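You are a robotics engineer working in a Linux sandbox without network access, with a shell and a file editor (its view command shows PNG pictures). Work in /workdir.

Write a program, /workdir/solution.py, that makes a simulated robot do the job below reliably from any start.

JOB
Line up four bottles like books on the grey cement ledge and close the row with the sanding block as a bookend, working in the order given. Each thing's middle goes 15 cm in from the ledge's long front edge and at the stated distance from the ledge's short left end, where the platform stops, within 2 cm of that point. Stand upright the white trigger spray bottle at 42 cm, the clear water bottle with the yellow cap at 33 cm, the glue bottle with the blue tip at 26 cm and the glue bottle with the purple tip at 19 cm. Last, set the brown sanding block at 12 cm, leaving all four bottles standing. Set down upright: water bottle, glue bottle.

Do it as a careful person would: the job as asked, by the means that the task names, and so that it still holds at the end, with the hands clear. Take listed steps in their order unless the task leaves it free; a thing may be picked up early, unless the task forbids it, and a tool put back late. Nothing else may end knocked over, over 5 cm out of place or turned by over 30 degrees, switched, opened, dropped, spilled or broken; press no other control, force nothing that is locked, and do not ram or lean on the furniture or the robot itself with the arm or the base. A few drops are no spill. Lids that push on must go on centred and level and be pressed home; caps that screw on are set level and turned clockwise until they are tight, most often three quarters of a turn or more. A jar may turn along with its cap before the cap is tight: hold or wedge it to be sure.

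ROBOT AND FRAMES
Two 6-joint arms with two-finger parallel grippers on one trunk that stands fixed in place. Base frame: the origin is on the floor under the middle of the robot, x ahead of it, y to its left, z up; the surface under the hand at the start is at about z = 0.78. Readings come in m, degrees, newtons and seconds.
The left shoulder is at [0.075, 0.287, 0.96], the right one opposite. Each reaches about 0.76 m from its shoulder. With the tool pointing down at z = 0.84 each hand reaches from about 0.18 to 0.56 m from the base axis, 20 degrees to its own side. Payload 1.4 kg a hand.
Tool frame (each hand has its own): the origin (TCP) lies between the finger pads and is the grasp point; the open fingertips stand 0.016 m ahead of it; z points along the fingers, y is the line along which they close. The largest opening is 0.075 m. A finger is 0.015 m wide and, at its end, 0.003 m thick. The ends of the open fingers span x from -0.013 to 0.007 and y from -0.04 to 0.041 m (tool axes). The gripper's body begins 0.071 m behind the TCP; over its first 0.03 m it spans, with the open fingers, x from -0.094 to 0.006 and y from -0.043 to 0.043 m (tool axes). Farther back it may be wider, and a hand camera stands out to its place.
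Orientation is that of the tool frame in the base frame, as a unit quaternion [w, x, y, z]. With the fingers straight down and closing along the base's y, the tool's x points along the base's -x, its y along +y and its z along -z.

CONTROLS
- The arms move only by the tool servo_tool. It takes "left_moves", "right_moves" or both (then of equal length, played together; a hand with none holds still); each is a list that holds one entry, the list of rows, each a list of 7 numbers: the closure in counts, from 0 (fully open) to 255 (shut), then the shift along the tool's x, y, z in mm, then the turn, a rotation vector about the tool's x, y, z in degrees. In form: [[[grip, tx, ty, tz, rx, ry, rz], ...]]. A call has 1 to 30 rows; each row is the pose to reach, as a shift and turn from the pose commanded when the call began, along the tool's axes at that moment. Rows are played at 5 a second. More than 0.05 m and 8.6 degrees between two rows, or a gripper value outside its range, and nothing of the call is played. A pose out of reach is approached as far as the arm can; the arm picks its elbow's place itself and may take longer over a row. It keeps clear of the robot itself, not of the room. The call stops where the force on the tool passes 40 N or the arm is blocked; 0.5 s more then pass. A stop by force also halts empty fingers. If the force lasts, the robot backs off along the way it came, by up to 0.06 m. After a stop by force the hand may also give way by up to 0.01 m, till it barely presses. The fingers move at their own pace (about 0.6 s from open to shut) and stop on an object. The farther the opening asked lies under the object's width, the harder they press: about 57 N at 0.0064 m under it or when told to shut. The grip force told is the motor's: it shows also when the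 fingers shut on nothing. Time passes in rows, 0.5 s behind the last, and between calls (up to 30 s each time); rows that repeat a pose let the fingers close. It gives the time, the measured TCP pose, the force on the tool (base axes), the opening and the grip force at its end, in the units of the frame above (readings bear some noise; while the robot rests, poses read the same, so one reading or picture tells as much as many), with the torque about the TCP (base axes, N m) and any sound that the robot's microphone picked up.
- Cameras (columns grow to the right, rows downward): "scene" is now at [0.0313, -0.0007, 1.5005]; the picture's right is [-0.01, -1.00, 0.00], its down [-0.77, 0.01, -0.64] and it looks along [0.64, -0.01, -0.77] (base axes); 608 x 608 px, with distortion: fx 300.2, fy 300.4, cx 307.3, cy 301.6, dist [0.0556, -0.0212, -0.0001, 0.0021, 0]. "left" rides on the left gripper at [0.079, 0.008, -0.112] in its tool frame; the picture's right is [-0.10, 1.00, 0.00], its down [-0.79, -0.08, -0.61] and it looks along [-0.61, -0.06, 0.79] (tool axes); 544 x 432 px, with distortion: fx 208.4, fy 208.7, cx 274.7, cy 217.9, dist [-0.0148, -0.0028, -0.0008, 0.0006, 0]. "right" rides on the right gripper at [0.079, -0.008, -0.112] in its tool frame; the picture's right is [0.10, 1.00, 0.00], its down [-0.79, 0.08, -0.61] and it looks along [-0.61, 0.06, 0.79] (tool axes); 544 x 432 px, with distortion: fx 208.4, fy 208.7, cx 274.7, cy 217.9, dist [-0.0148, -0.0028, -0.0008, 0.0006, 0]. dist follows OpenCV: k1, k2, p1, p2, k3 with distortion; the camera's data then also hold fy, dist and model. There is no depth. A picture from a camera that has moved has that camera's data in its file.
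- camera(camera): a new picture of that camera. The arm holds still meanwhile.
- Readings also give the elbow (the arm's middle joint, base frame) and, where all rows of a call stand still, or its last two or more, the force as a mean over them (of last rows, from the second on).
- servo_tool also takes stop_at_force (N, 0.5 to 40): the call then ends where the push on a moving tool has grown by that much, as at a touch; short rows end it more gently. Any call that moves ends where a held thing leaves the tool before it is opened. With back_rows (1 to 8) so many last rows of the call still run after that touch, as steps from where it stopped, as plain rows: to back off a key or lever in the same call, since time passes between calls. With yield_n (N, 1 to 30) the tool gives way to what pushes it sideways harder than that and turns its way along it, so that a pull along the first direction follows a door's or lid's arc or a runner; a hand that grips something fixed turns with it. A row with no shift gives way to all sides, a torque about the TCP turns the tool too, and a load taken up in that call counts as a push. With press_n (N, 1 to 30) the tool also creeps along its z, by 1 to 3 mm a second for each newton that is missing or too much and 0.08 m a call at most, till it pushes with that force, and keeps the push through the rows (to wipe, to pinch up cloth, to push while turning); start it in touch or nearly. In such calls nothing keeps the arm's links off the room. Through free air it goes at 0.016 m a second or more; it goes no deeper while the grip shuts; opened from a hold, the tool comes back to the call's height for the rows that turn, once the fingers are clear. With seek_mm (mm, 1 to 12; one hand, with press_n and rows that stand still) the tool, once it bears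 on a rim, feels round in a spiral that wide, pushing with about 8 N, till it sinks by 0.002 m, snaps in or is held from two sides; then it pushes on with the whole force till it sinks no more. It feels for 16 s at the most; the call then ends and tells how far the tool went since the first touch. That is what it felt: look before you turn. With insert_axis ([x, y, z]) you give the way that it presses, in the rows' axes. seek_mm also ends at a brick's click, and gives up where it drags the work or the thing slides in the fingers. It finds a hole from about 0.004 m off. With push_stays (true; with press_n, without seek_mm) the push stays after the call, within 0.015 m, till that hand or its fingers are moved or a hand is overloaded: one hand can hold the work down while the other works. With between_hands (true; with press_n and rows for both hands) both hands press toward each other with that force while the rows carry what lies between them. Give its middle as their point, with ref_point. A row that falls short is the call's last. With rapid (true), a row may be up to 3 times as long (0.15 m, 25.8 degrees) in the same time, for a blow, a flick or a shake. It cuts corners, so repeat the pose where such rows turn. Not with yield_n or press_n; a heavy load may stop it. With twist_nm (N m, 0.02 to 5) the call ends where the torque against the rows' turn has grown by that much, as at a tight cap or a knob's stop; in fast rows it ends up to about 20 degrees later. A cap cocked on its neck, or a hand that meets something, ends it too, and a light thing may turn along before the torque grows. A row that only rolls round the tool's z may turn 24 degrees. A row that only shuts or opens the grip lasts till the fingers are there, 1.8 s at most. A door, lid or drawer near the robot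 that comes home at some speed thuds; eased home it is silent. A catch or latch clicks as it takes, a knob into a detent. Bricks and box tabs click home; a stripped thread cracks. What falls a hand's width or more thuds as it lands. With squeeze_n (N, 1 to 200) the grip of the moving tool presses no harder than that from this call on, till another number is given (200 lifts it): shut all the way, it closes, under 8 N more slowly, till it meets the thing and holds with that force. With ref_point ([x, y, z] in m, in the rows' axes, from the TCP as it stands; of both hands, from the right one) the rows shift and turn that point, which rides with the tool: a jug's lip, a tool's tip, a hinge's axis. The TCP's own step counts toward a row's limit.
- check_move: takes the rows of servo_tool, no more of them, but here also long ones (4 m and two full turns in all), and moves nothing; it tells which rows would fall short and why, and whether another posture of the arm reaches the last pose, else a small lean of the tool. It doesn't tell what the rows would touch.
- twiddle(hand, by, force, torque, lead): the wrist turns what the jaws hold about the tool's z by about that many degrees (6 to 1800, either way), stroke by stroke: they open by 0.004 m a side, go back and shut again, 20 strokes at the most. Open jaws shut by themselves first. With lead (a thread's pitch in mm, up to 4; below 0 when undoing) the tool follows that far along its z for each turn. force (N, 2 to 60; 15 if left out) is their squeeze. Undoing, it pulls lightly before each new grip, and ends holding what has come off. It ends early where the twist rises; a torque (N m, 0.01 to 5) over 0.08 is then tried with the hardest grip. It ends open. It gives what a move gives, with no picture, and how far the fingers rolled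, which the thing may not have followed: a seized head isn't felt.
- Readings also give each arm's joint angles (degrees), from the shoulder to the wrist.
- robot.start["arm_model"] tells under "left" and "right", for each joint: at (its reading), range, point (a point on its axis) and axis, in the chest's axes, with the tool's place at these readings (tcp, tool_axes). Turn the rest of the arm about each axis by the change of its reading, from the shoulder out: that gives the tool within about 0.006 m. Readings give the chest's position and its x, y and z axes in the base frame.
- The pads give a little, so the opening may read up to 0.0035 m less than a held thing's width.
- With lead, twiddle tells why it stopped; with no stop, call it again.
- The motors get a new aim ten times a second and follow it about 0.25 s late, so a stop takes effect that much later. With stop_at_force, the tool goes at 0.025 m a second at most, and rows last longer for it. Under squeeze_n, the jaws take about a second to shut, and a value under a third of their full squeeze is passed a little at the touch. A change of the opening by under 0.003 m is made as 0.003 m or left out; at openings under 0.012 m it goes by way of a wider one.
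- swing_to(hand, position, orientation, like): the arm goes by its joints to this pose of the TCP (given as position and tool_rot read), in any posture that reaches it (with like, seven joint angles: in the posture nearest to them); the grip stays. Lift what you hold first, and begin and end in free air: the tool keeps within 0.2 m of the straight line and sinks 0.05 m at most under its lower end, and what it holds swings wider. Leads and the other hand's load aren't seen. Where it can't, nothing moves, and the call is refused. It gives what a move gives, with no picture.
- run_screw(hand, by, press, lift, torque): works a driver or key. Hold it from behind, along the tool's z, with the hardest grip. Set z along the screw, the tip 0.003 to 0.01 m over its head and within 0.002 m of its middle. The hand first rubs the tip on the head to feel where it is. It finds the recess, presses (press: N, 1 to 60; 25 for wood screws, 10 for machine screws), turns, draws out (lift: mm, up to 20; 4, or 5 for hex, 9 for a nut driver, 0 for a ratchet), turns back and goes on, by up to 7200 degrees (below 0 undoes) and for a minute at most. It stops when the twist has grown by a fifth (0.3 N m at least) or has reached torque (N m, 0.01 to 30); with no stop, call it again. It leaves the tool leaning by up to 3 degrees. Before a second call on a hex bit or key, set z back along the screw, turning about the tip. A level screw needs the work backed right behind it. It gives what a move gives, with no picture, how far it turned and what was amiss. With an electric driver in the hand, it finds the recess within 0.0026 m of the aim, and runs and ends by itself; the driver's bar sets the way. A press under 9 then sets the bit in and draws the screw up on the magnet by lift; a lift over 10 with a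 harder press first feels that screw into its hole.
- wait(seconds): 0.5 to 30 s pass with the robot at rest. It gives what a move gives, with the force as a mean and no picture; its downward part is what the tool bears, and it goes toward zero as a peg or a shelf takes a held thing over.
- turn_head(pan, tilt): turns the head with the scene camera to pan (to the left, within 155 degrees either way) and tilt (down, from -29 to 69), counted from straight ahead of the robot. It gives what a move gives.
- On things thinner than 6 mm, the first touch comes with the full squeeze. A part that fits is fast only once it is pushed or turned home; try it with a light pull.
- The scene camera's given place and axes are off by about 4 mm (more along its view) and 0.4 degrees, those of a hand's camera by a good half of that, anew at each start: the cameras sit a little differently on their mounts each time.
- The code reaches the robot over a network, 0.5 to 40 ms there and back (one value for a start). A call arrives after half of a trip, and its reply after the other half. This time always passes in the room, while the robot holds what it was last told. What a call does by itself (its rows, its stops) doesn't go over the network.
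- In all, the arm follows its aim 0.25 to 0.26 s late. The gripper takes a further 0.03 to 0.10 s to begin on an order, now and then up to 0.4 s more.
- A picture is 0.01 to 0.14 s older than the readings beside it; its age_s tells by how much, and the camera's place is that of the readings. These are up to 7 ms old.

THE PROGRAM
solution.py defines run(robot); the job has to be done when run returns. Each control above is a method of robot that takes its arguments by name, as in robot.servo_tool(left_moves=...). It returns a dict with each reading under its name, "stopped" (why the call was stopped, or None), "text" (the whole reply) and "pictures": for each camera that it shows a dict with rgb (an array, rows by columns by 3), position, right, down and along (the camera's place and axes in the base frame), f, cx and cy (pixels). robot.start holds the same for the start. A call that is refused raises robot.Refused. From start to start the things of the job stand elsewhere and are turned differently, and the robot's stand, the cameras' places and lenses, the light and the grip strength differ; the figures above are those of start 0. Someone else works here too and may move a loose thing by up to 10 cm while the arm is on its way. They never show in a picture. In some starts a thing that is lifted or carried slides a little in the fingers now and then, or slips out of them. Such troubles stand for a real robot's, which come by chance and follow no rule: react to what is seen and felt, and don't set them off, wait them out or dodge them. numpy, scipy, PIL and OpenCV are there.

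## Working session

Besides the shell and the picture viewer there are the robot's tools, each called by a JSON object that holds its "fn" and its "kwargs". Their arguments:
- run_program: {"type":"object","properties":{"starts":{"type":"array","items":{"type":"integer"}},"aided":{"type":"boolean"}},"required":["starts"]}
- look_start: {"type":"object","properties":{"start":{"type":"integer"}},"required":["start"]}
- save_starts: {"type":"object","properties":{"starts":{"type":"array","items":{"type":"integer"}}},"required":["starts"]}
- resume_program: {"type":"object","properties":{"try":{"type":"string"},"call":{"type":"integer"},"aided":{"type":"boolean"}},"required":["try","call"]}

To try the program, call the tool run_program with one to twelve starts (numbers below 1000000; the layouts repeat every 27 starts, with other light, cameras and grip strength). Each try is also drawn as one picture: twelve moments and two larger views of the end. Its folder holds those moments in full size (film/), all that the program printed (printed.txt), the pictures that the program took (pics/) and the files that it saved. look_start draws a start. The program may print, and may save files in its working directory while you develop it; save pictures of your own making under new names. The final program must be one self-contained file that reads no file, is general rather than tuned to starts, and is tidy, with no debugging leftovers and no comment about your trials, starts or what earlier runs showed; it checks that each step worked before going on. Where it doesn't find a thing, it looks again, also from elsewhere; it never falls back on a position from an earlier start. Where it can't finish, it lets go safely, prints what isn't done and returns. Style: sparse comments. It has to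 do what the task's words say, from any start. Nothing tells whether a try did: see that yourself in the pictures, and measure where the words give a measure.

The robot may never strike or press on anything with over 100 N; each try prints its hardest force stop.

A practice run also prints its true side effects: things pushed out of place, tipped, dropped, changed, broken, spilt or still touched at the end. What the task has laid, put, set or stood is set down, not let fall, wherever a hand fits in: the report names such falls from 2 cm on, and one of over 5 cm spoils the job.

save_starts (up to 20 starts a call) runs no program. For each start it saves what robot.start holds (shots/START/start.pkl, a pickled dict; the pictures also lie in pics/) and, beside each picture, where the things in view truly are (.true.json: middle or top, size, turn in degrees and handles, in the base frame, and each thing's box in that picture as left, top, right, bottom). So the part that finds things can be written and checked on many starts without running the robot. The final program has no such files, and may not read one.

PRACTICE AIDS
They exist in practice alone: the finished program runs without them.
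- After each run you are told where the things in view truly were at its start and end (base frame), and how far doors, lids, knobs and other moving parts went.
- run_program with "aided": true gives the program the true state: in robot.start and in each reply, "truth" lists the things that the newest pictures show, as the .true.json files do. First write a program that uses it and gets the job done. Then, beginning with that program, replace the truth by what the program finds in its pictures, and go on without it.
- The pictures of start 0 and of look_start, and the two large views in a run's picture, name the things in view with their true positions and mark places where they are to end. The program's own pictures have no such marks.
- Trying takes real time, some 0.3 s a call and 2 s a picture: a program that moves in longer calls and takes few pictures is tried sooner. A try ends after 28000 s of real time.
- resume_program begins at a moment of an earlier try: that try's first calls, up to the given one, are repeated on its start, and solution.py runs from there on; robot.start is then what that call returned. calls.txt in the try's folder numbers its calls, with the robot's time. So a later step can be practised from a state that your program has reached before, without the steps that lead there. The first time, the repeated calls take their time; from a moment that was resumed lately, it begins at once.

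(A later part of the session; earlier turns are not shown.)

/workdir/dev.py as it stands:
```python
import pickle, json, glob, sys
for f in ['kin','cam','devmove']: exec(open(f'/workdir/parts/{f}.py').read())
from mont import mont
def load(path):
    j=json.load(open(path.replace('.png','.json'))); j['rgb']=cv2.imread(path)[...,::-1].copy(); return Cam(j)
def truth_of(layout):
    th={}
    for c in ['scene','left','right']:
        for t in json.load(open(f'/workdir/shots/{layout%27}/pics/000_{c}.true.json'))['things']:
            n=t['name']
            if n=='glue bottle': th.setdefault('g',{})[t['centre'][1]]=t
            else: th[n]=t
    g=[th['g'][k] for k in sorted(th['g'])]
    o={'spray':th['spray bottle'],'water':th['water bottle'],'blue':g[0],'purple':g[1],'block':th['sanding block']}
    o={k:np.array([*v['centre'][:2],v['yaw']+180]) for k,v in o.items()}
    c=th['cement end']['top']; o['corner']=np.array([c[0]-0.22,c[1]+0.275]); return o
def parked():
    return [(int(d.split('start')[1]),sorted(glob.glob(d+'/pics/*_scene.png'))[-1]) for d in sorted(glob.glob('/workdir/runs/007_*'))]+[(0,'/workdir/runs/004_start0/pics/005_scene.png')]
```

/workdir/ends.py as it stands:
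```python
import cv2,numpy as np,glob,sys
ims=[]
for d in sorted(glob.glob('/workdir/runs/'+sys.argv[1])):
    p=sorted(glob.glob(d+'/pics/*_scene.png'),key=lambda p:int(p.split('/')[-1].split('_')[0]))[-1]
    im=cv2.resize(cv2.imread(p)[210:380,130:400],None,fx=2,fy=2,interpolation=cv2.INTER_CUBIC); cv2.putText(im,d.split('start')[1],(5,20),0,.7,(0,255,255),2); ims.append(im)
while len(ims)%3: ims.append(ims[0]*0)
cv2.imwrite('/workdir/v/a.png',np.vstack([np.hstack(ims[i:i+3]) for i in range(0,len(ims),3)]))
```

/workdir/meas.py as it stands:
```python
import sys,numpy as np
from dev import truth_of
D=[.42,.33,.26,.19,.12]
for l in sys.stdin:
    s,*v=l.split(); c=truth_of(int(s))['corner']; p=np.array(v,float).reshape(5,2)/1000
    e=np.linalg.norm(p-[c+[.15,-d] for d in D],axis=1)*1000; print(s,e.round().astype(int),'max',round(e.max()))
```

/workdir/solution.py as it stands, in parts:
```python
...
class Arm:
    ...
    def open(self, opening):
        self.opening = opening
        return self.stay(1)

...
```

View /workdir/v/a.png

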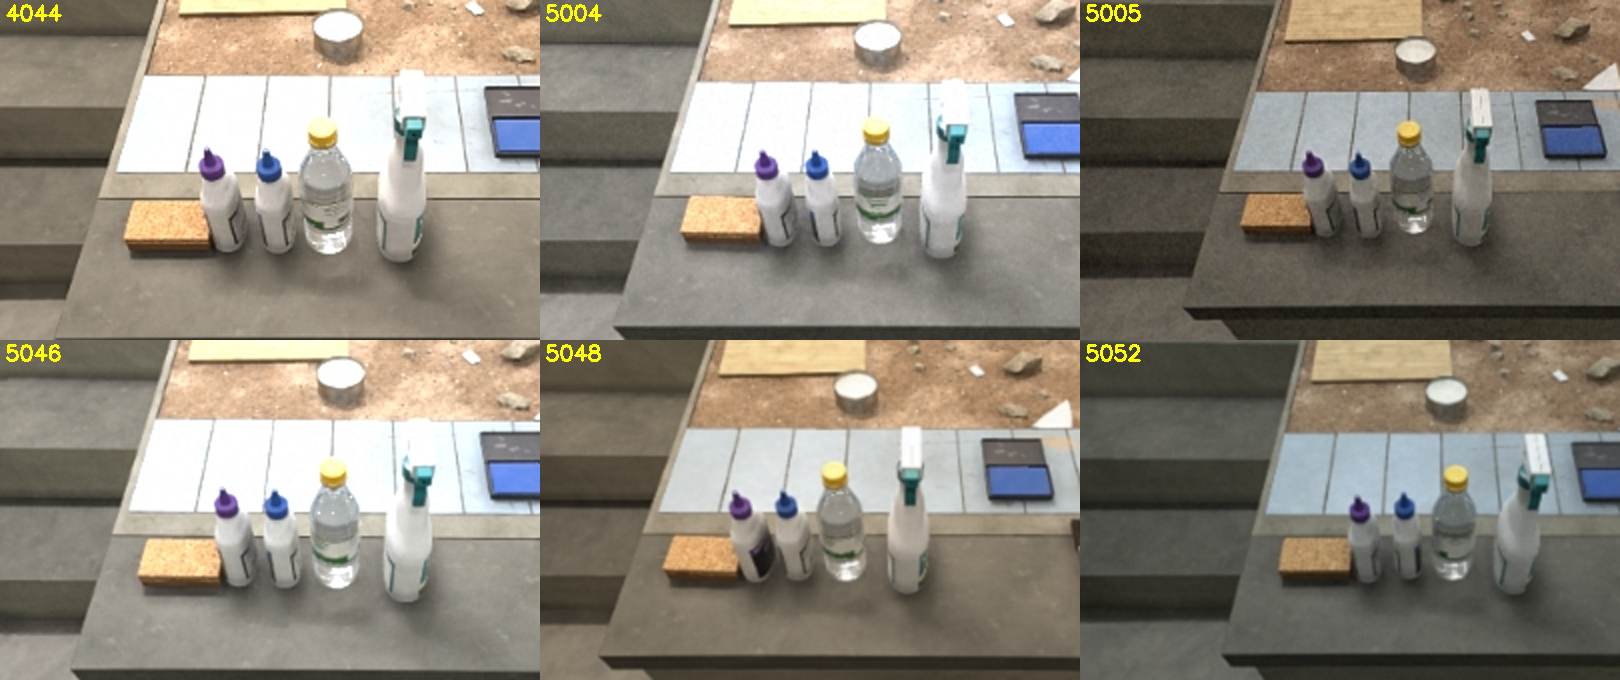

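{"fn": "run_program", "kwargs": {"starts": [6021,6022,6026,6029,6034,6041], "aided": false}}

```text
start 6021: the program ran to its end; ended at 326 s after 208 calls; force stops 0; side effects: none; picture: runs/034_start6021/film.png
truly, at the start (base frame, m): spray bottle middle [0.371, -0.202, 0.915], turned -90.0 degrees; cement end top [0.51, 0.08, 0.78], turned -90.0 degrees; water bottle middle [0.646, -0.141, 0.886], turned 89.0 degrees; glue bottle middle [0.58, -0.01, 0.867], turned -90.0 degrees; glue bottle middle [0.58, 0.1, 0.867], turned -90.0 degrees; sanding block middle [0.356, 0.185, 0.795], turned -90.0 degrees; spray bottle trigger middle [0.371, -0.165, 1.005], turned to -0.0 degrees (shut 0.0, open 20.0); paint brush middle [0.43, -0.35, 0.788], turned 0.0 degrees; rubber stamp middle [0.61, -0.41, 0.819], turned -75.0 degrees
truly, at the end (base frame, m): spray bottle middle [0.445, -0.067, 0.915], turned -1.0 degrees; cement end top [0.51, 0.08, 0.78], turned -90.0 degrees; water bottle middle [0.441, 0.027, 0.886], turned 60.0 degrees; glue bottle middle [0.44, 0.097, 0.868], turned -179.0 degrees; glue bottle middle [0.44, 0.158, 0.867], turned -10.0 degrees; sanding block middle [0.444, 0.238, 0.795], turned -92.0 degrees; paint brush middle [0.43, -0.35, 0.788], turned 0.0 degrees; spray bottle trigger middle [0.408, -0.066, 1.005], turned to -0.0 degrees (shut 0.0, open 20.0)
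truly, parts that move: spray bottle trigger turns from 0 (shut) to 20 (open) degrees: -0 at the start, -0 to -0 on the way, -0 at the end
The row is complete.

start 6022: the program ran to its end; ended at 373 s after 237 calls; force stops 0; side effects: none; picture: runs/034_start6022/film.png
truly, at the start (base frame, m): spray bottle middle [0.466, -0.204, 0.915], turned -90.0 degrees; cement end top [0.51, 0.13, 0.78], turned -90.0 degrees; water bottle middle [0.57, -0.07, 0.886], turned -90.0 degrees; glue bottle middle [0.58, 0.04, 0.867], turned -90.0 degrees; glue bottle middle [0.58, 0.15, 0.867], turned -90.0 degrees; sanding block middle [0.337, 0.098, 0.795], turned -90.0 degrees; paint brush middle [0.43, -0.3, 0.788], turned 0.0 degrees; spray bottle trigger middle [0.466, -0.167, 1.005], turned to -0.0 degrees (shut 0.0, open 20.0); lid middle [0.57, -0.07, 0.99], turned -90.0 degrees; rubber stamp middle [0.61, -0.36, 0.819], turned -75.0 degrees
truly, at the end (base frame, m): spray bottle middle [0.438, -0.014, 0.915], turned 0.0 degrees; cement end top [0.51, 0.13, 0.78], turned -90.0 degrees; water bottle middle [0.446, 0.079, 0.886], turned -148.0 degrees; glue bottle middle [0.44, 0.138, 0.867], turned -175.0 degrees; glue bottle middle [0.437, 0.208, 0.867], turned -10.0 degrees; sanding block middle [0.439, 0.29, 0.795], turned -90.0 degrees; paint brush middle [0.43, -0.3, 0.788], turned 0.0 degrees; lid middle [0.446, 0.079, 0.99], turned -148.0 degrees
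truly, parts that move: spray bottle trigger turns from 0 (shut) to 20 (open) degrees: -0 at the start, -0 to -0 on the way, -0 at the end
The row is complete.

start 6026: the program ran to its end; ended at 365 s after 242 calls; force stops 0; side effects: none; picture: runs/034_start6026/film.png
truly, at the start (base frame, m): spray bottle middle [0.551, -0.139, 0.915], turned -90.0 degrees; cement end top [0.61, 0.08, 0.78], turned -90.0 degrees; water bottle middle [0.686, -0.093, 0.886], turned -180.0 degrees; glue bottle middle [0.68, -0.01, 0.867], turned -90.0 degrees; glue bottle middle [0.68, 0.1, 0.867], turned -90.0 degrees; sanding block middle [0.453, 0.207, 0.795], turned -90.0 degrees; paint brush middle [0.53, -0.35, 0.788], turned 0.0 degrees; spray bottle trigger middle [0.551, -0.102, 1.005], turned to -0.0 degrees (shut 0.0, open 20.0)
truly, at the end (base frame, m): spray bottle middle [0.542, -0.069, 0.915], turned 1.0 degrees; water bottle middle [0.55, 0.021, 0.886], turned 120.0 degrees; glue bottle middle [0.541, 0.091, 0.868], turned -180.0 degrees; glue bottle middle [0.54, 0.153, 0.867], turned 170.0 degrees; sanding block middle [0.545, 0.239, 0.795], turned -89.0 degrees; paint brush middle [0.53, -0.35, 0.788], turned 0.0 degrees
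truly, parts that move: spray bottle trigger turns from 0 (shut) to 20 (open) degrees: -0 at the start, -0 to -0 on the way, -0 at the end
The row is complete.

start 6029: the program ran to its end; ended at 401 s after 267 calls; force stops 0; side effects: none; picture: runs/034_start6029/film.png
truly, at the start (base frame, m): spray bottle middle [0.526, -0.161, 0.915], turned -90.0 degrees; cement end top [0.56, 0.08, 0.78], turned -90.0 degrees; water bottle middle [0.62, -0.12, 0.886], turned -90.0 degrees; glue bottle middle [0.63, -0.01, 0.867], turned -90.0 degrees; glue bottle middle [0.63, 0.1, 0.867], turned -90.0 degrees; sanding block middle [0.405, 0.182, 0.795], turned -90.0 degrees; paint brush middle [0.48, -0.35, 0.788], turned 0.0 degrees; spray bottle trigger middle [0.526, -0.124, 1.005], turned to -0.0 degrees (shut 0.0, open 20.0); lid middle [0.62, -0.12, 0.99], turned -90.0 degrees; rubber stamp middle [0.66, -0.41, 0.819], turned -75.0 degrees
truly, at the end (base frame, m): spray bottle middle [0.494, -0.062, 0.915], turned -1.0 degrees; cement end top [0.56, 0.08, 0.78], turned -90.0 degrees; water bottle middle [0.497, 0.024, 0.886], turned -149.0 degrees; glue bottle middle [0.491, 0.094, 0.867], turned -175.0 degrees; glue bottle middle [0.491, 0.162, 0.868], turned 175.0 degrees; sanding block middle [0.493, 0.243, 0.795], turned -90.0 degrees; paint brush middle [0.48, -0.35, 0.788], turned 0.0 degrees
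truly, parts that move: spray bottle trigger turns from 0 (shut) to 20 (open) degrees: -0 at the start, -0 to -0 on the way, -0 at the end
The row is complete.

start 6034: the program ran to its end; ended at 362 s after 238 calls; force stops 0; side effects: none; picture: runs/034_start6034/film.png
truly, at the start (base frame, m): spray bottle middle [0.531, -0.277, 0.915], turned -90.0 degrees; cement end top [0.61, 0.03, 0.78], turned -90.0 degrees; water bottle middle [0.685, -0.141, 0.886], turned -5.0 degrees; glue bottle middle [0.68, -0.06, 0.867], turned -90.0 degrees; glue bottle middle [0.68, 0.05, 0.867], turned -90.0 degrees; sanding block middle [0.416, 0.057, 0.795], turned -90.0 degrees; spray bottle trigger middle [0.531, -0.24, 1.005], turned to -0.0 degrees (shut 0.0, open 20.0); paint brush middle [0.53, -0.4, 0.788], turned 0.0 degrees
truly, at the end (base frame, m): spray bottle middle [0.538, -0.114, 0.915], turned 1.0 degrees; cement end top [0.61, 0.03, 0.78], turned -90.0 degrees; water bottle middle [0.54, -0.024, 0.886], turned -65.0 degrees; glue bottle middle [0.541, 0.048, 0.867], turned -172.0 degrees; glue bottle middle [0.538, 0.111, 0.868], turned -177.0 degrees; sanding block middle [0.543, 0.188, 0.795], turned -90.0 degrees; paint brush middle [0.53, -0.4, 0.788], turned 0.0 degrees; spray bottle trigger middle [0.501, -0.115, 1.005], turned to -0.0 degrees (shut 0.0, open 20.0)
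truly, parts that move: spray bottle trigger turns from 0 (shut) to 20 (open) degrees: -0 at the start, -0 to -0 on the way, -0 at the end
The purple-tipped glue bottle slipped out of the fingers.
The row is complete.

start 6041: the program ran to its end; ended at 389 s after 258 calls; force stops 0; side effects: none; picture: runs/034_start6041/film.png
truly, at the start (base frame, m): spray bottle middle [0.566, -0.218, 0.915], turned -90.0 degrees; cement end top [0.61, 0.08, 0.78], turned -90.0 degrees; water bottle middle [0.67, -0.12, 0.886], turned -90.0 degrees; glue bottle middle [0.68, -0.01, 0.867], turned -90.0 degrees; glue bottle middle [0.68, 0.1, 0.867], turned -90.0 degrees; sanding block middle [0.436, 0.131, 0.795], turned -90.0 degrees; paint brush middle [0.53, -0.35, 0.788], turned 0.0 degrees; spray bottle trigger middle [0.566, -0.181, 1.005], turned to -0.0 degrees (shut 0.0, open 20.0)
truly, at the end (base frame, m): spray bottle middle [0.535, -0.067, 0.915], turned 0.0 degrees; cement end top [0.61, 0.08, 0.78], turned -90.0 degrees; water bottle middle [0.547, 0.023, 0.886], turned -149.0 degrees; glue bottle middle [0.539, 0.095, 0.867], turned -174.0 degrees; glue bottle middle [0.538, 0.159, 0.867], turned 170.0 degrees; sanding block middle [0.539, 0.24, 0.795], turned -92.0 degrees; paint brush middle [0.53, -0.35, 0.788], turned 0.0 degrees
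truly, parts that move: spray bottle trigger turns from 0 (shut) to 20 (open) degrees: -0 at the start, -0 to -0 on the way, -0 at the end
The row is complete.
```

{"fn": "run_program", "kwargs": {"starts": [6025,6032,6036,6040,6042,6046], "aided": false}}

```text
start 6025: the program ran to its end; ended at 428 s after 255 calls; force stops 0; side effects: none; picture: runs/035_start6025/film.png
truly, at the start (base frame, m): spray bottle middle [0.447, -0.251, 0.915], turned -90.0 degrees; cement end top [0.51, 0.08, 0.78], turned -90.0 degrees; water bottle middle [0.622, -0.125, 0.886], turned -86.0 degrees; glue bottle middle [0.58, -0.01, 0.867], turned -90.0 degrees; glue bottle middle [0.58, 0.1, 0.867], turned -90.0 degrees; sanding block middle [0.322, 0.059, 0.795], turned -90.0 degrees; spray bottle trigger middle [0.447, -0.215, 1.005], turned to -0.0 degrees (shut 0.0, open 20.0); paint brush middle [0.43, -0.35, 0.788], turned 0.0 degrees; rubber stamp middle [0.61, -0.41, 0.819], turned -75.0 degrees; lid middle [0.622, -0.125, 0.99], turned -86.0 degrees
truly, at the end (base frame, m): spray bottle middle [0.436, -0.064, 0.915], turned -1.0 degrees; cement end top [0.51, 0.08, 0.78], turned -90.0 degrees; water bottle middle [0.438, 0.023, 0.886], turned -131.0 degrees; glue bottle middle [0.439, 0.095, 0.868], turned 5.0 degrees; glue bottle middle [0.44, 0.16, 0.868], turned -10.0 degrees; sanding block middle [0.439, 0.242, 0.795], turned -89.0 degrees; paint brush middle [0.43, -0.35, 0.788], turned 0.0 degrees; spray bottle trigger middle [0.4, -0.063, 1.005], turned to -0.0 degrees (shut 0.0, open 20.0)
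truly, parts that move: spray bottle trigger turns from 0 (shut) to 20 (open) degrees: -0 at the start, -0 to -0 on the way, -0 at the end
The blue-tipped glue bottle was not taken; looking again.
The blue-tipped glue bottle was not taken; looking again.
The row is complete.

start 6032: the program ran to its end; ended at 552 s after 362 calls; force stops 0; side effects: none; picture: runs/035_start6032/film.png
truly, at the start (base frame, m): spray bottle middle [0.401, -0.197, 0.915], turned -90.0 degrees; cement end top [0.51, 0.08, 0.78], turned -90.0 degrees; water bottle middle [0.616, -0.094, 0.886], turned 93.0 degrees; glue bottle middle [0.58, -0.01, 0.867], turned -90.0 degrees; glue bottle middle [0.58, 0.1, 0.867], turned -90.0 degrees; sanding block middle [0.326, 0.11, 0.795], turned -90.0 degrees; paint brush middle [0.43, -0.35, 0.788], turned 0.0 degrees; spray bottle trigger middle [0.401, -0.16, 1.005], turned to -0.0 degrees (shut 0.0, open 20.0); rubber stamp middle [0.61, -0.41, 0.819], turned -75.0 degrees; lid middle [0.616, -0.094, 0.99], turned 93.0 degrees
truly, at the end (base frame, m): spray bottle middle [0.439, -0.067, 0.915], turned -1.0 degrees; cement end top [0.51, 0.08, 0.78], turned -90.0 degrees; water bottle middle [0.44, 0.023, 0.886], turned 93.0 degrees; glue bottle middle [0.441, 0.091, 0.868], turned -167.0 degrees; glue bottle middle [0.44, 0.158, 0.868], turned -9.0 degrees; sanding block middle [0.442, 0.24, 0.795], turned -90.0 degrees; paint brush middle [0.43, -0.35, 0.788], turned 0.0 degrees
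truly, parts that move: spray bottle trigger turns from 0 (shut) to 20 (open) degrees: -0 at the start, -0 to -0 on the way, -0 at the end
The blue-tipped glue bottle slipped out of the fingers.
The sanding block was not taken; looking again.
The row is complete.

start 6036: the program ran to its end; ended at 331 s after 213 calls; force stops 0; side effects: none; picture: runs/035_start6036/film.png
truly, at the start (base frame, m): spray bottle middle [0.392, -0.221, 0.915], turned -90.0 degrees; cement end top [0.51, 0.08, 0.78], turned -90.0 degrees; water bottle middle [0.59, -0.101, 0.886], turned 0.0 degrees; glue bottle middle [0.58, -0.01, 0.867], turned -90.0 degrees; glue bottle middle [0.58, 0.1, 0.867], turned -90.0 degrees; sanding block middle [0.323, 0.084, 0.795], turned -90.0 degrees; spray bottle trigger middle [0.392, -0.184, 1.005], turned to -0.0 degrees (shut 0.0, open 20.0); paint brush middle [0.43, -0.35, 0.788], turned 0.0 degrees; lid middle [0.59, -0.101, 0.99], turned 0.0 degrees; rubber stamp middle [0.61, -0.41, 0.819], turned -75.0 degrees
truly, at the end (base frame, m): spray bottle middle [0.439, -0.068, 0.915], turned -1.0 degrees; cement end top [0.51, 0.08, 0.78], turned -90.0 degrees; water bottle middle [0.44, 0.025, 0.886], turned 0.0 degrees; glue bottle middle [0.443, 0.094, 0.868], turned -179.0 degrees; glue bottle middle [0.44, 0.156, 0.868], turned 177.0 degrees; sanding block middle [0.441, 0.242, 0.795], turned -89.0 degrees; paint brush middle [0.43, -0.35, 0.788], turned 0.0 degrees; spray bottle trigger middle [0.402, -0.067, 1.005], turned to -0.0 degrees (shut 0.0, open 20.0)
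truly, parts that move: spray bottle trigger turns from 0 (shut) to 20 (open) degrees: -0 at the start, -0 to -0 on the way, -0 at the end
The row is complete.

start 6040: the program ran to its end; ended at 401 s after 255 calls; force stops 0; side effects: none; picture: runs/035_start6040/film.png
truly, at the start (base frame, m): spray bottle middle [0.502, -0.192, 0.915], turned -90.0 degrees; cement end top [0.56, 0.08, 0.78], turned -90.0 degrees; water bottle middle [0.603, -0.133, 0.886], turned -91.0 degrees; glue bottle middle [0.63, -0.01, 0.867], turned -90.0 degrees; glue bottle middle [0.63, 0.1, 0.867], turned -90.0 degrees; sanding block middle [0.399, 0.062, 0.795], turned -90.0 degrees; paint brush middle [0.48, -0.35, 0.788], turned 0.0 degrees; spray bottle trigger middle [0.502, -0.155, 1.005], turned to -0.0 degrees (shut 0.0, open 20.0); lid middle [0.603, -0.133, 0.99], turned -91.0 degrees
truly, at the end (base frame, m): spray bottle middle [0.492, -0.066, 0.915], turned -1.0 degrees; water bottle middle [0.489, 0.024, 0.886], turned -150.0 degrees; glue bottle middle [0.49, 0.091, 0.868], turned -179.0 degrees; glue bottle middle [0.491, 0.16, 0.868], turned -10.0 degrees; sanding block middle [0.488, 0.238, 0.795], turned -90.0 degrees; paint brush middle [0.48, -0.35, 0.788], turned 0.0 degrees
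truly, parts that move: spray bottle trigger turns from 0 (shut) to 20 (open) degrees: -0 at the start, -0 to -0 on the way, -0 at the end
The row is complete.

start 6042: the program ran to its end; ended at 370 s after 248 calls; force stops 0; side effects: none; picture: runs/035_start6042/film.png
truly, at the start (base frame, m): spray bottle middle [0.447, -0.148, 0.915], turned -90.0 degrees; cement end top [0.56, 0.08, 0.78], turned -90.0 degrees; water bottle middle [0.619, -0.104, 0.886], turned -88.0 degrees; glue bottle middle [0.63, -0.01, 0.867], turned -90.0 degrees; glue bottle middle [0.63, 0.1, 0.867], turned -90.0 degrees; sanding block middle [0.404, 0.199, 0.795], turned -90.0 degrees; spray bottle trigger middle [0.447, -0.111, 1.005], turned to -0.0 degrees (shut 0.0, open 20.0); paint brush middle [0.48, -0.35, 0.788], turned 0.0 degrees; lid middle [0.619, -0.104, 0.99], turned -88.0 degrees; rubber stamp middle [0.66, -0.41, 0.819], turned -75.0 degrees
truly, at the end (base frame, m): spray bottle middle [0.492, -0.071, 0.915], turned 0.0 degrees; cement end top [0.56, 0.08, 0.78], turned -90.0 degrees; water bottle middle [0.501, 0.024, 0.886], turned -164.0 degrees; glue bottle middle [0.493, 0.094, 0.868], turned -180.0 degrees; glue bottle middle [0.493, 0.158, 0.868], turned 170.0 degrees; sanding block middle [0.496, 0.238, 0.795], turned -92.0 degrees; paint brush middle [0.48, -0.35, 0.788], turned 0.0 degrees
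truly, parts that move: spray bottle trigger turns from 0 (shut) to 20 (open) degrees: -0 at the start, -0 to -0 on the way, -0 at the end
The row is complete.

start 6046: the program ran to its end; ended at 401 s after 257 calls; force stops 0; side effects: none; picture: runs/035_start6046/film.png
truly, at the start (base frame, m): spray bottle middle [0.456, -0.192, 0.915], turned -90.0 degrees; cement end top [0.56, 0.03, 0.78], turned -90.0 degrees; water bottle middle [0.663, -0.163, 0.886], turned -1.0 degrees; glue bottle middle [0.63, -0.06, 0.867], turned -90.0 degrees; glue bottle middle [0.63, 0.05, 0.867], turned -90.0 degrees; sanding block middle [0.399, 0.088, 0.795], turned -90.0 degrees; paint brush middle [0.48, -0.4, 0.788], turned 0.0 degrees; spray bottle trigger middle [0.456, -0.155, 1.005], turned to -0.0 degrees (shut 0.0, open 20.0)
truly, at the end (base frame, m): spray bottle middle [0.485, -0.112, 0.915], turned 0.0 degrees; cement end top [0.56, 0.03, 0.78], turned -90.0 degrees; water bottle middle [0.496, -0.02, 0.886], turned -44.0 degrees; glue bottle middle [0.494, 0.049, 0.868], turned -174.0 degrees; glue bottle middle [0.491, 0.113, 0.868], turned 175.0 degrees; sanding block middle [0.493, 0.192, 0.795], turned -90.0 degrees; paint brush middle [0.48, -0.4, 0.788], turned 0.0 degrees; spray bottle trigger middle [0.448, -0.112, 1.005], turned to -0.0 degrees (shut 0.0, open 20.0)
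truly, parts that move: spray bottle trigger turns from 0 (shut) to 20 (open) degrees: -0 at the start, -0 to -0 on the way, -0 at the end
The row is complete.
```

```bash
cd /workdir && python meas.py <<'E'
6021 445 -67 441 27 440 97 440 158 444 238
6022 438 -14 446 79 440 138 437 208 439 290
6026 542 -69 550 21 541 91 540 153 545 239
6029 494 -62 497 24 491 94 491 162 493 243
6034 538 -114 540 -24 541 48 538 111 543 188
6041 535 -67 547 23 539 95 538 159 539 240
6025 436 -64 438 23 439 95 440 160 439 242
6032 439 -67 440 23 441 91 440 158 442 240
6036 439 -68 440 25 443 94 440 156 441 242
6040 492 -66 489 24 490 91 491 160 488 238
6042 492 -71 501 24 493 94 493 158 496 238
6046 485 -112 496 -20 494 49 491 113 493 192
E
python ends.py '03[45]_*'; md5sum solution.py runs/035_start6046/solution.py; grep -c "SPY\|truth\|pickle\|open(['\"]" solution.py; grep -n "#" solution.py
python - <<'E'
import cv2,glob,numpy as np
rows=[]
for d in 'runs/035_start6025','runs/035_start6032':
    ps=sorted(glob.glob(d+'/pics/*_scene.png'))[2:]
    ims=[]
    for p in ps:
        im=cv2.imread(p)[210:420,140:400].copy(); cv2.putText(im,d[-4:]+' '+p.split('/')[-1][:3],(3,14),0,.5,(0,255,255),1); ims.append(cv2.resize(im,(176,142),interpolation=cv2.INTER_AREA))
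    while len(ims)%9: ims.append(ims[0]*0)
    rows+=[np.hstack(ims[i:i+9]) for i in range(0,len(ims),9)]
cv2.imwrite('v/b.png',np.vstack(rows))
E
```

```text
6021 [5 2 2 7 5] max 7
6022 [2 7 7 8 5] max 8
6026 [ 4 11  4 12  6] max 12
6029 [5 7 1 3 9] max 9
6034 [2 1 3 4 4] max 4
6041 [5 7 1 6 5] max 7
6025 [4 3 1 5 7] max 7
6032 [2 2 4 7 5] max 7
6036 [3 0 3 9 7] max 9
6040 [2 1 4 5 4] max 5
6042 [ 6 11  3  8  7] max 11
6046 [6 8 6 2 8] max 8
073da1965b67feb1ff77c32f64b66280  solution.py
073da1965b67feb1ff77c32f64b66280  runs/035_start6046/solution.py
0
33:# ---------------------------------------------------------------- the things
35:# A way to hold a thing: TCP height, its shift toward the wrist, the tool's pitch from straight down,
36:# its headings counted from the thing's long axis, the width gripped, the opening and length of the way in.
141:# ---------------------------------------------------------------- the arms' geometry
142:# A hand's pose is (x, y, z, heading, pitch); a thing's pose is (x, y, yaw).
210:# ---------------------------------------------------------------- planning
481:# ---------------------------------------------------------------- seeing
483:# Each paint as its hue, the leeway, a hue along which it stands out, and how far it does so.
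539:            # Bright light clips its red first.
547:            # Bright wood is pale yellow too, but has no deep yellow side.
710:# ---------------------------------------------------------------- moving
714:# How far off may be: the six joints' zeros, the camera's turn and place on the hand, the arm's place in the scene.
926:# ---------------------------------------------------------------- the job
928:# The nozzle faces the robot and the glue bottles stand edge-on; the block is longer than its place, so the row gives a little.
```

View /workdir/v/a.png

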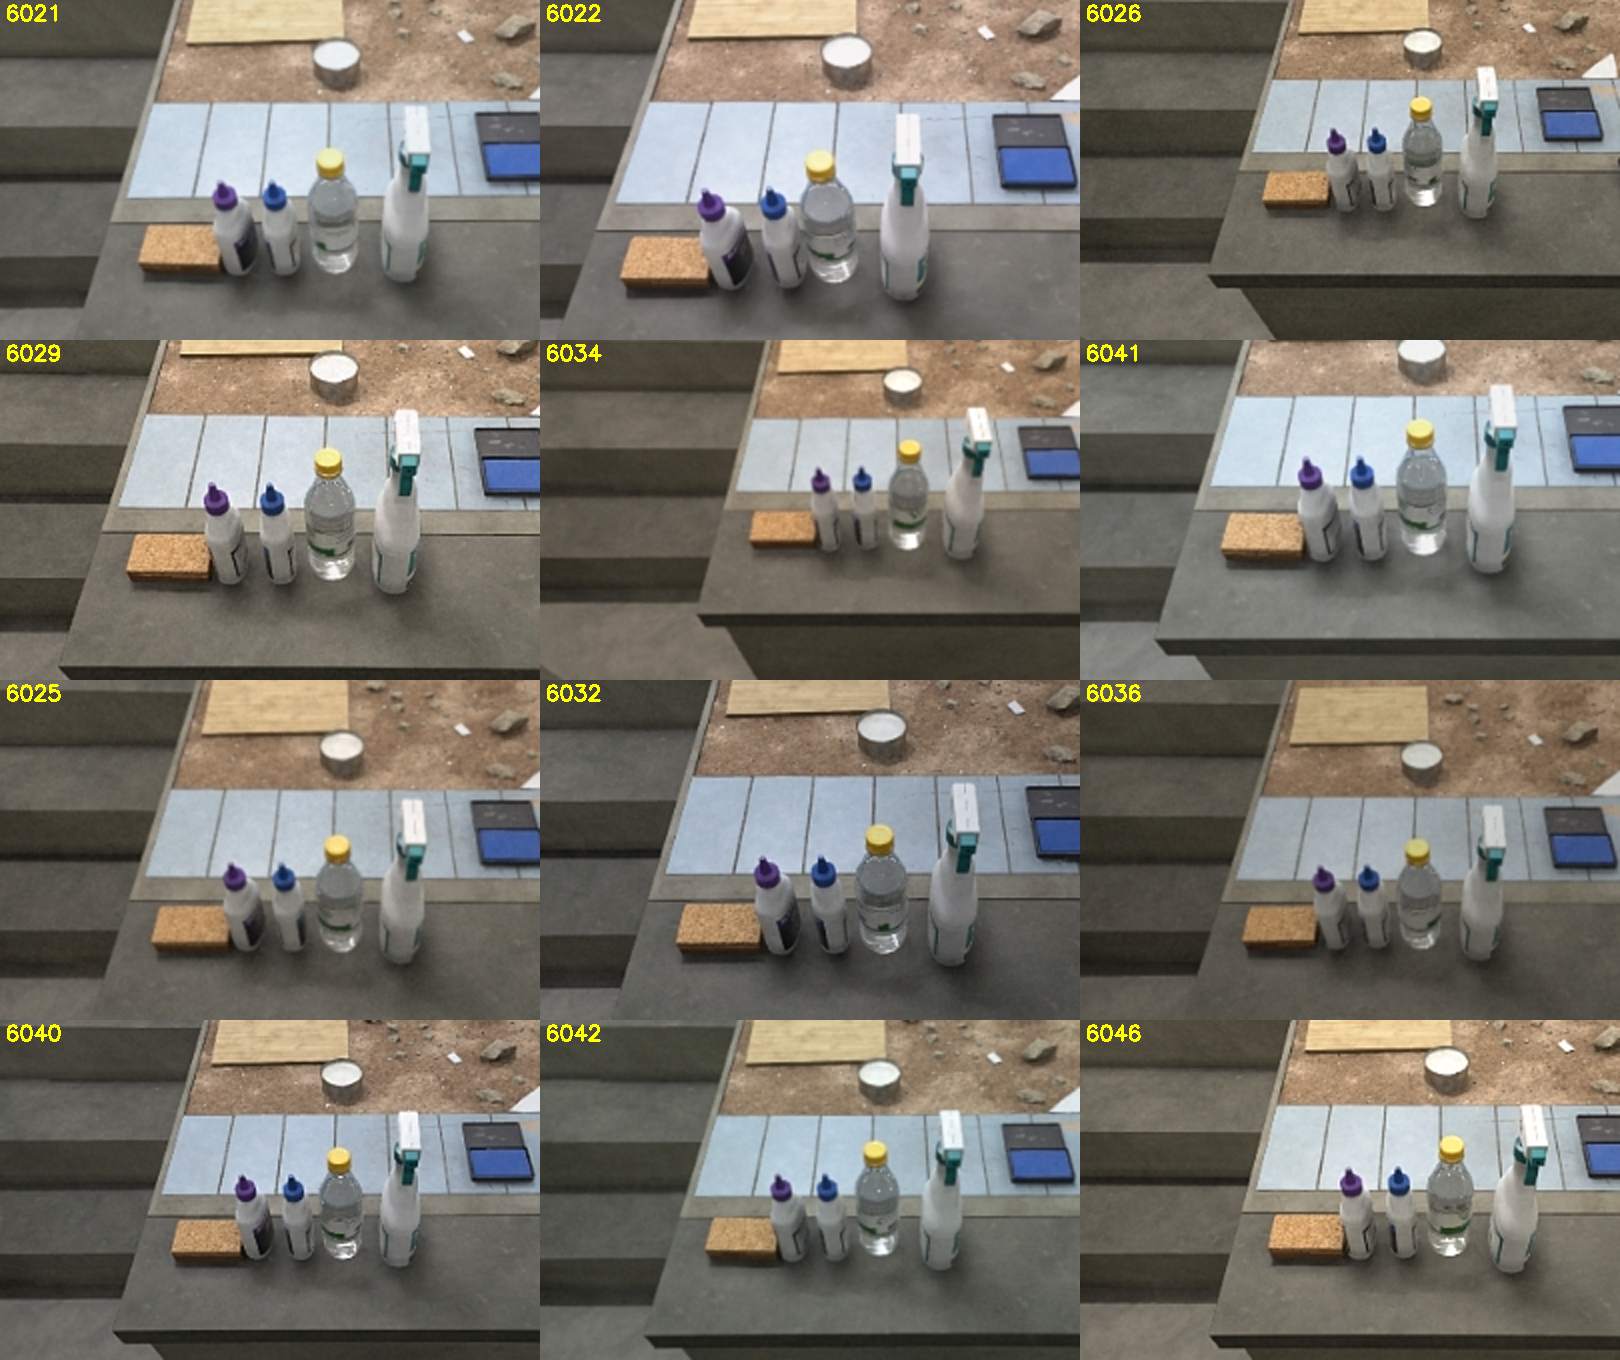

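View /workdir/v/b.png

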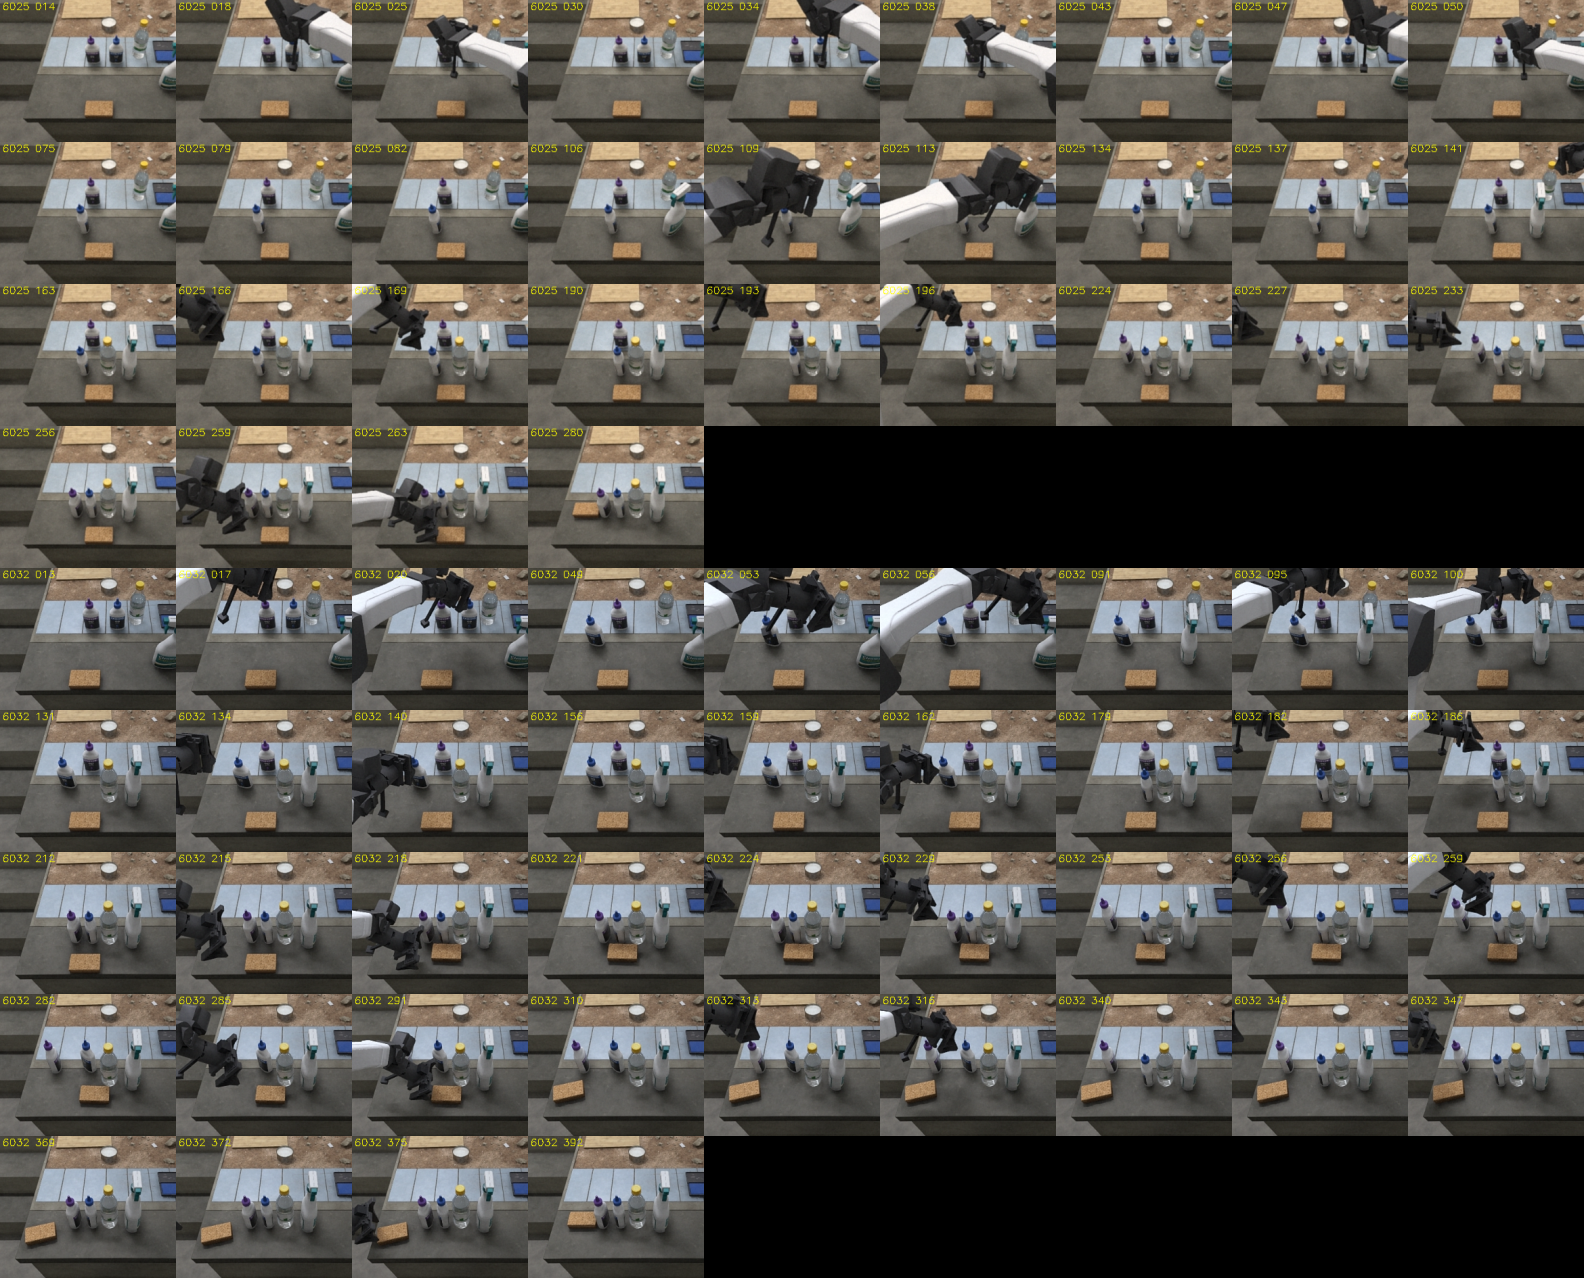

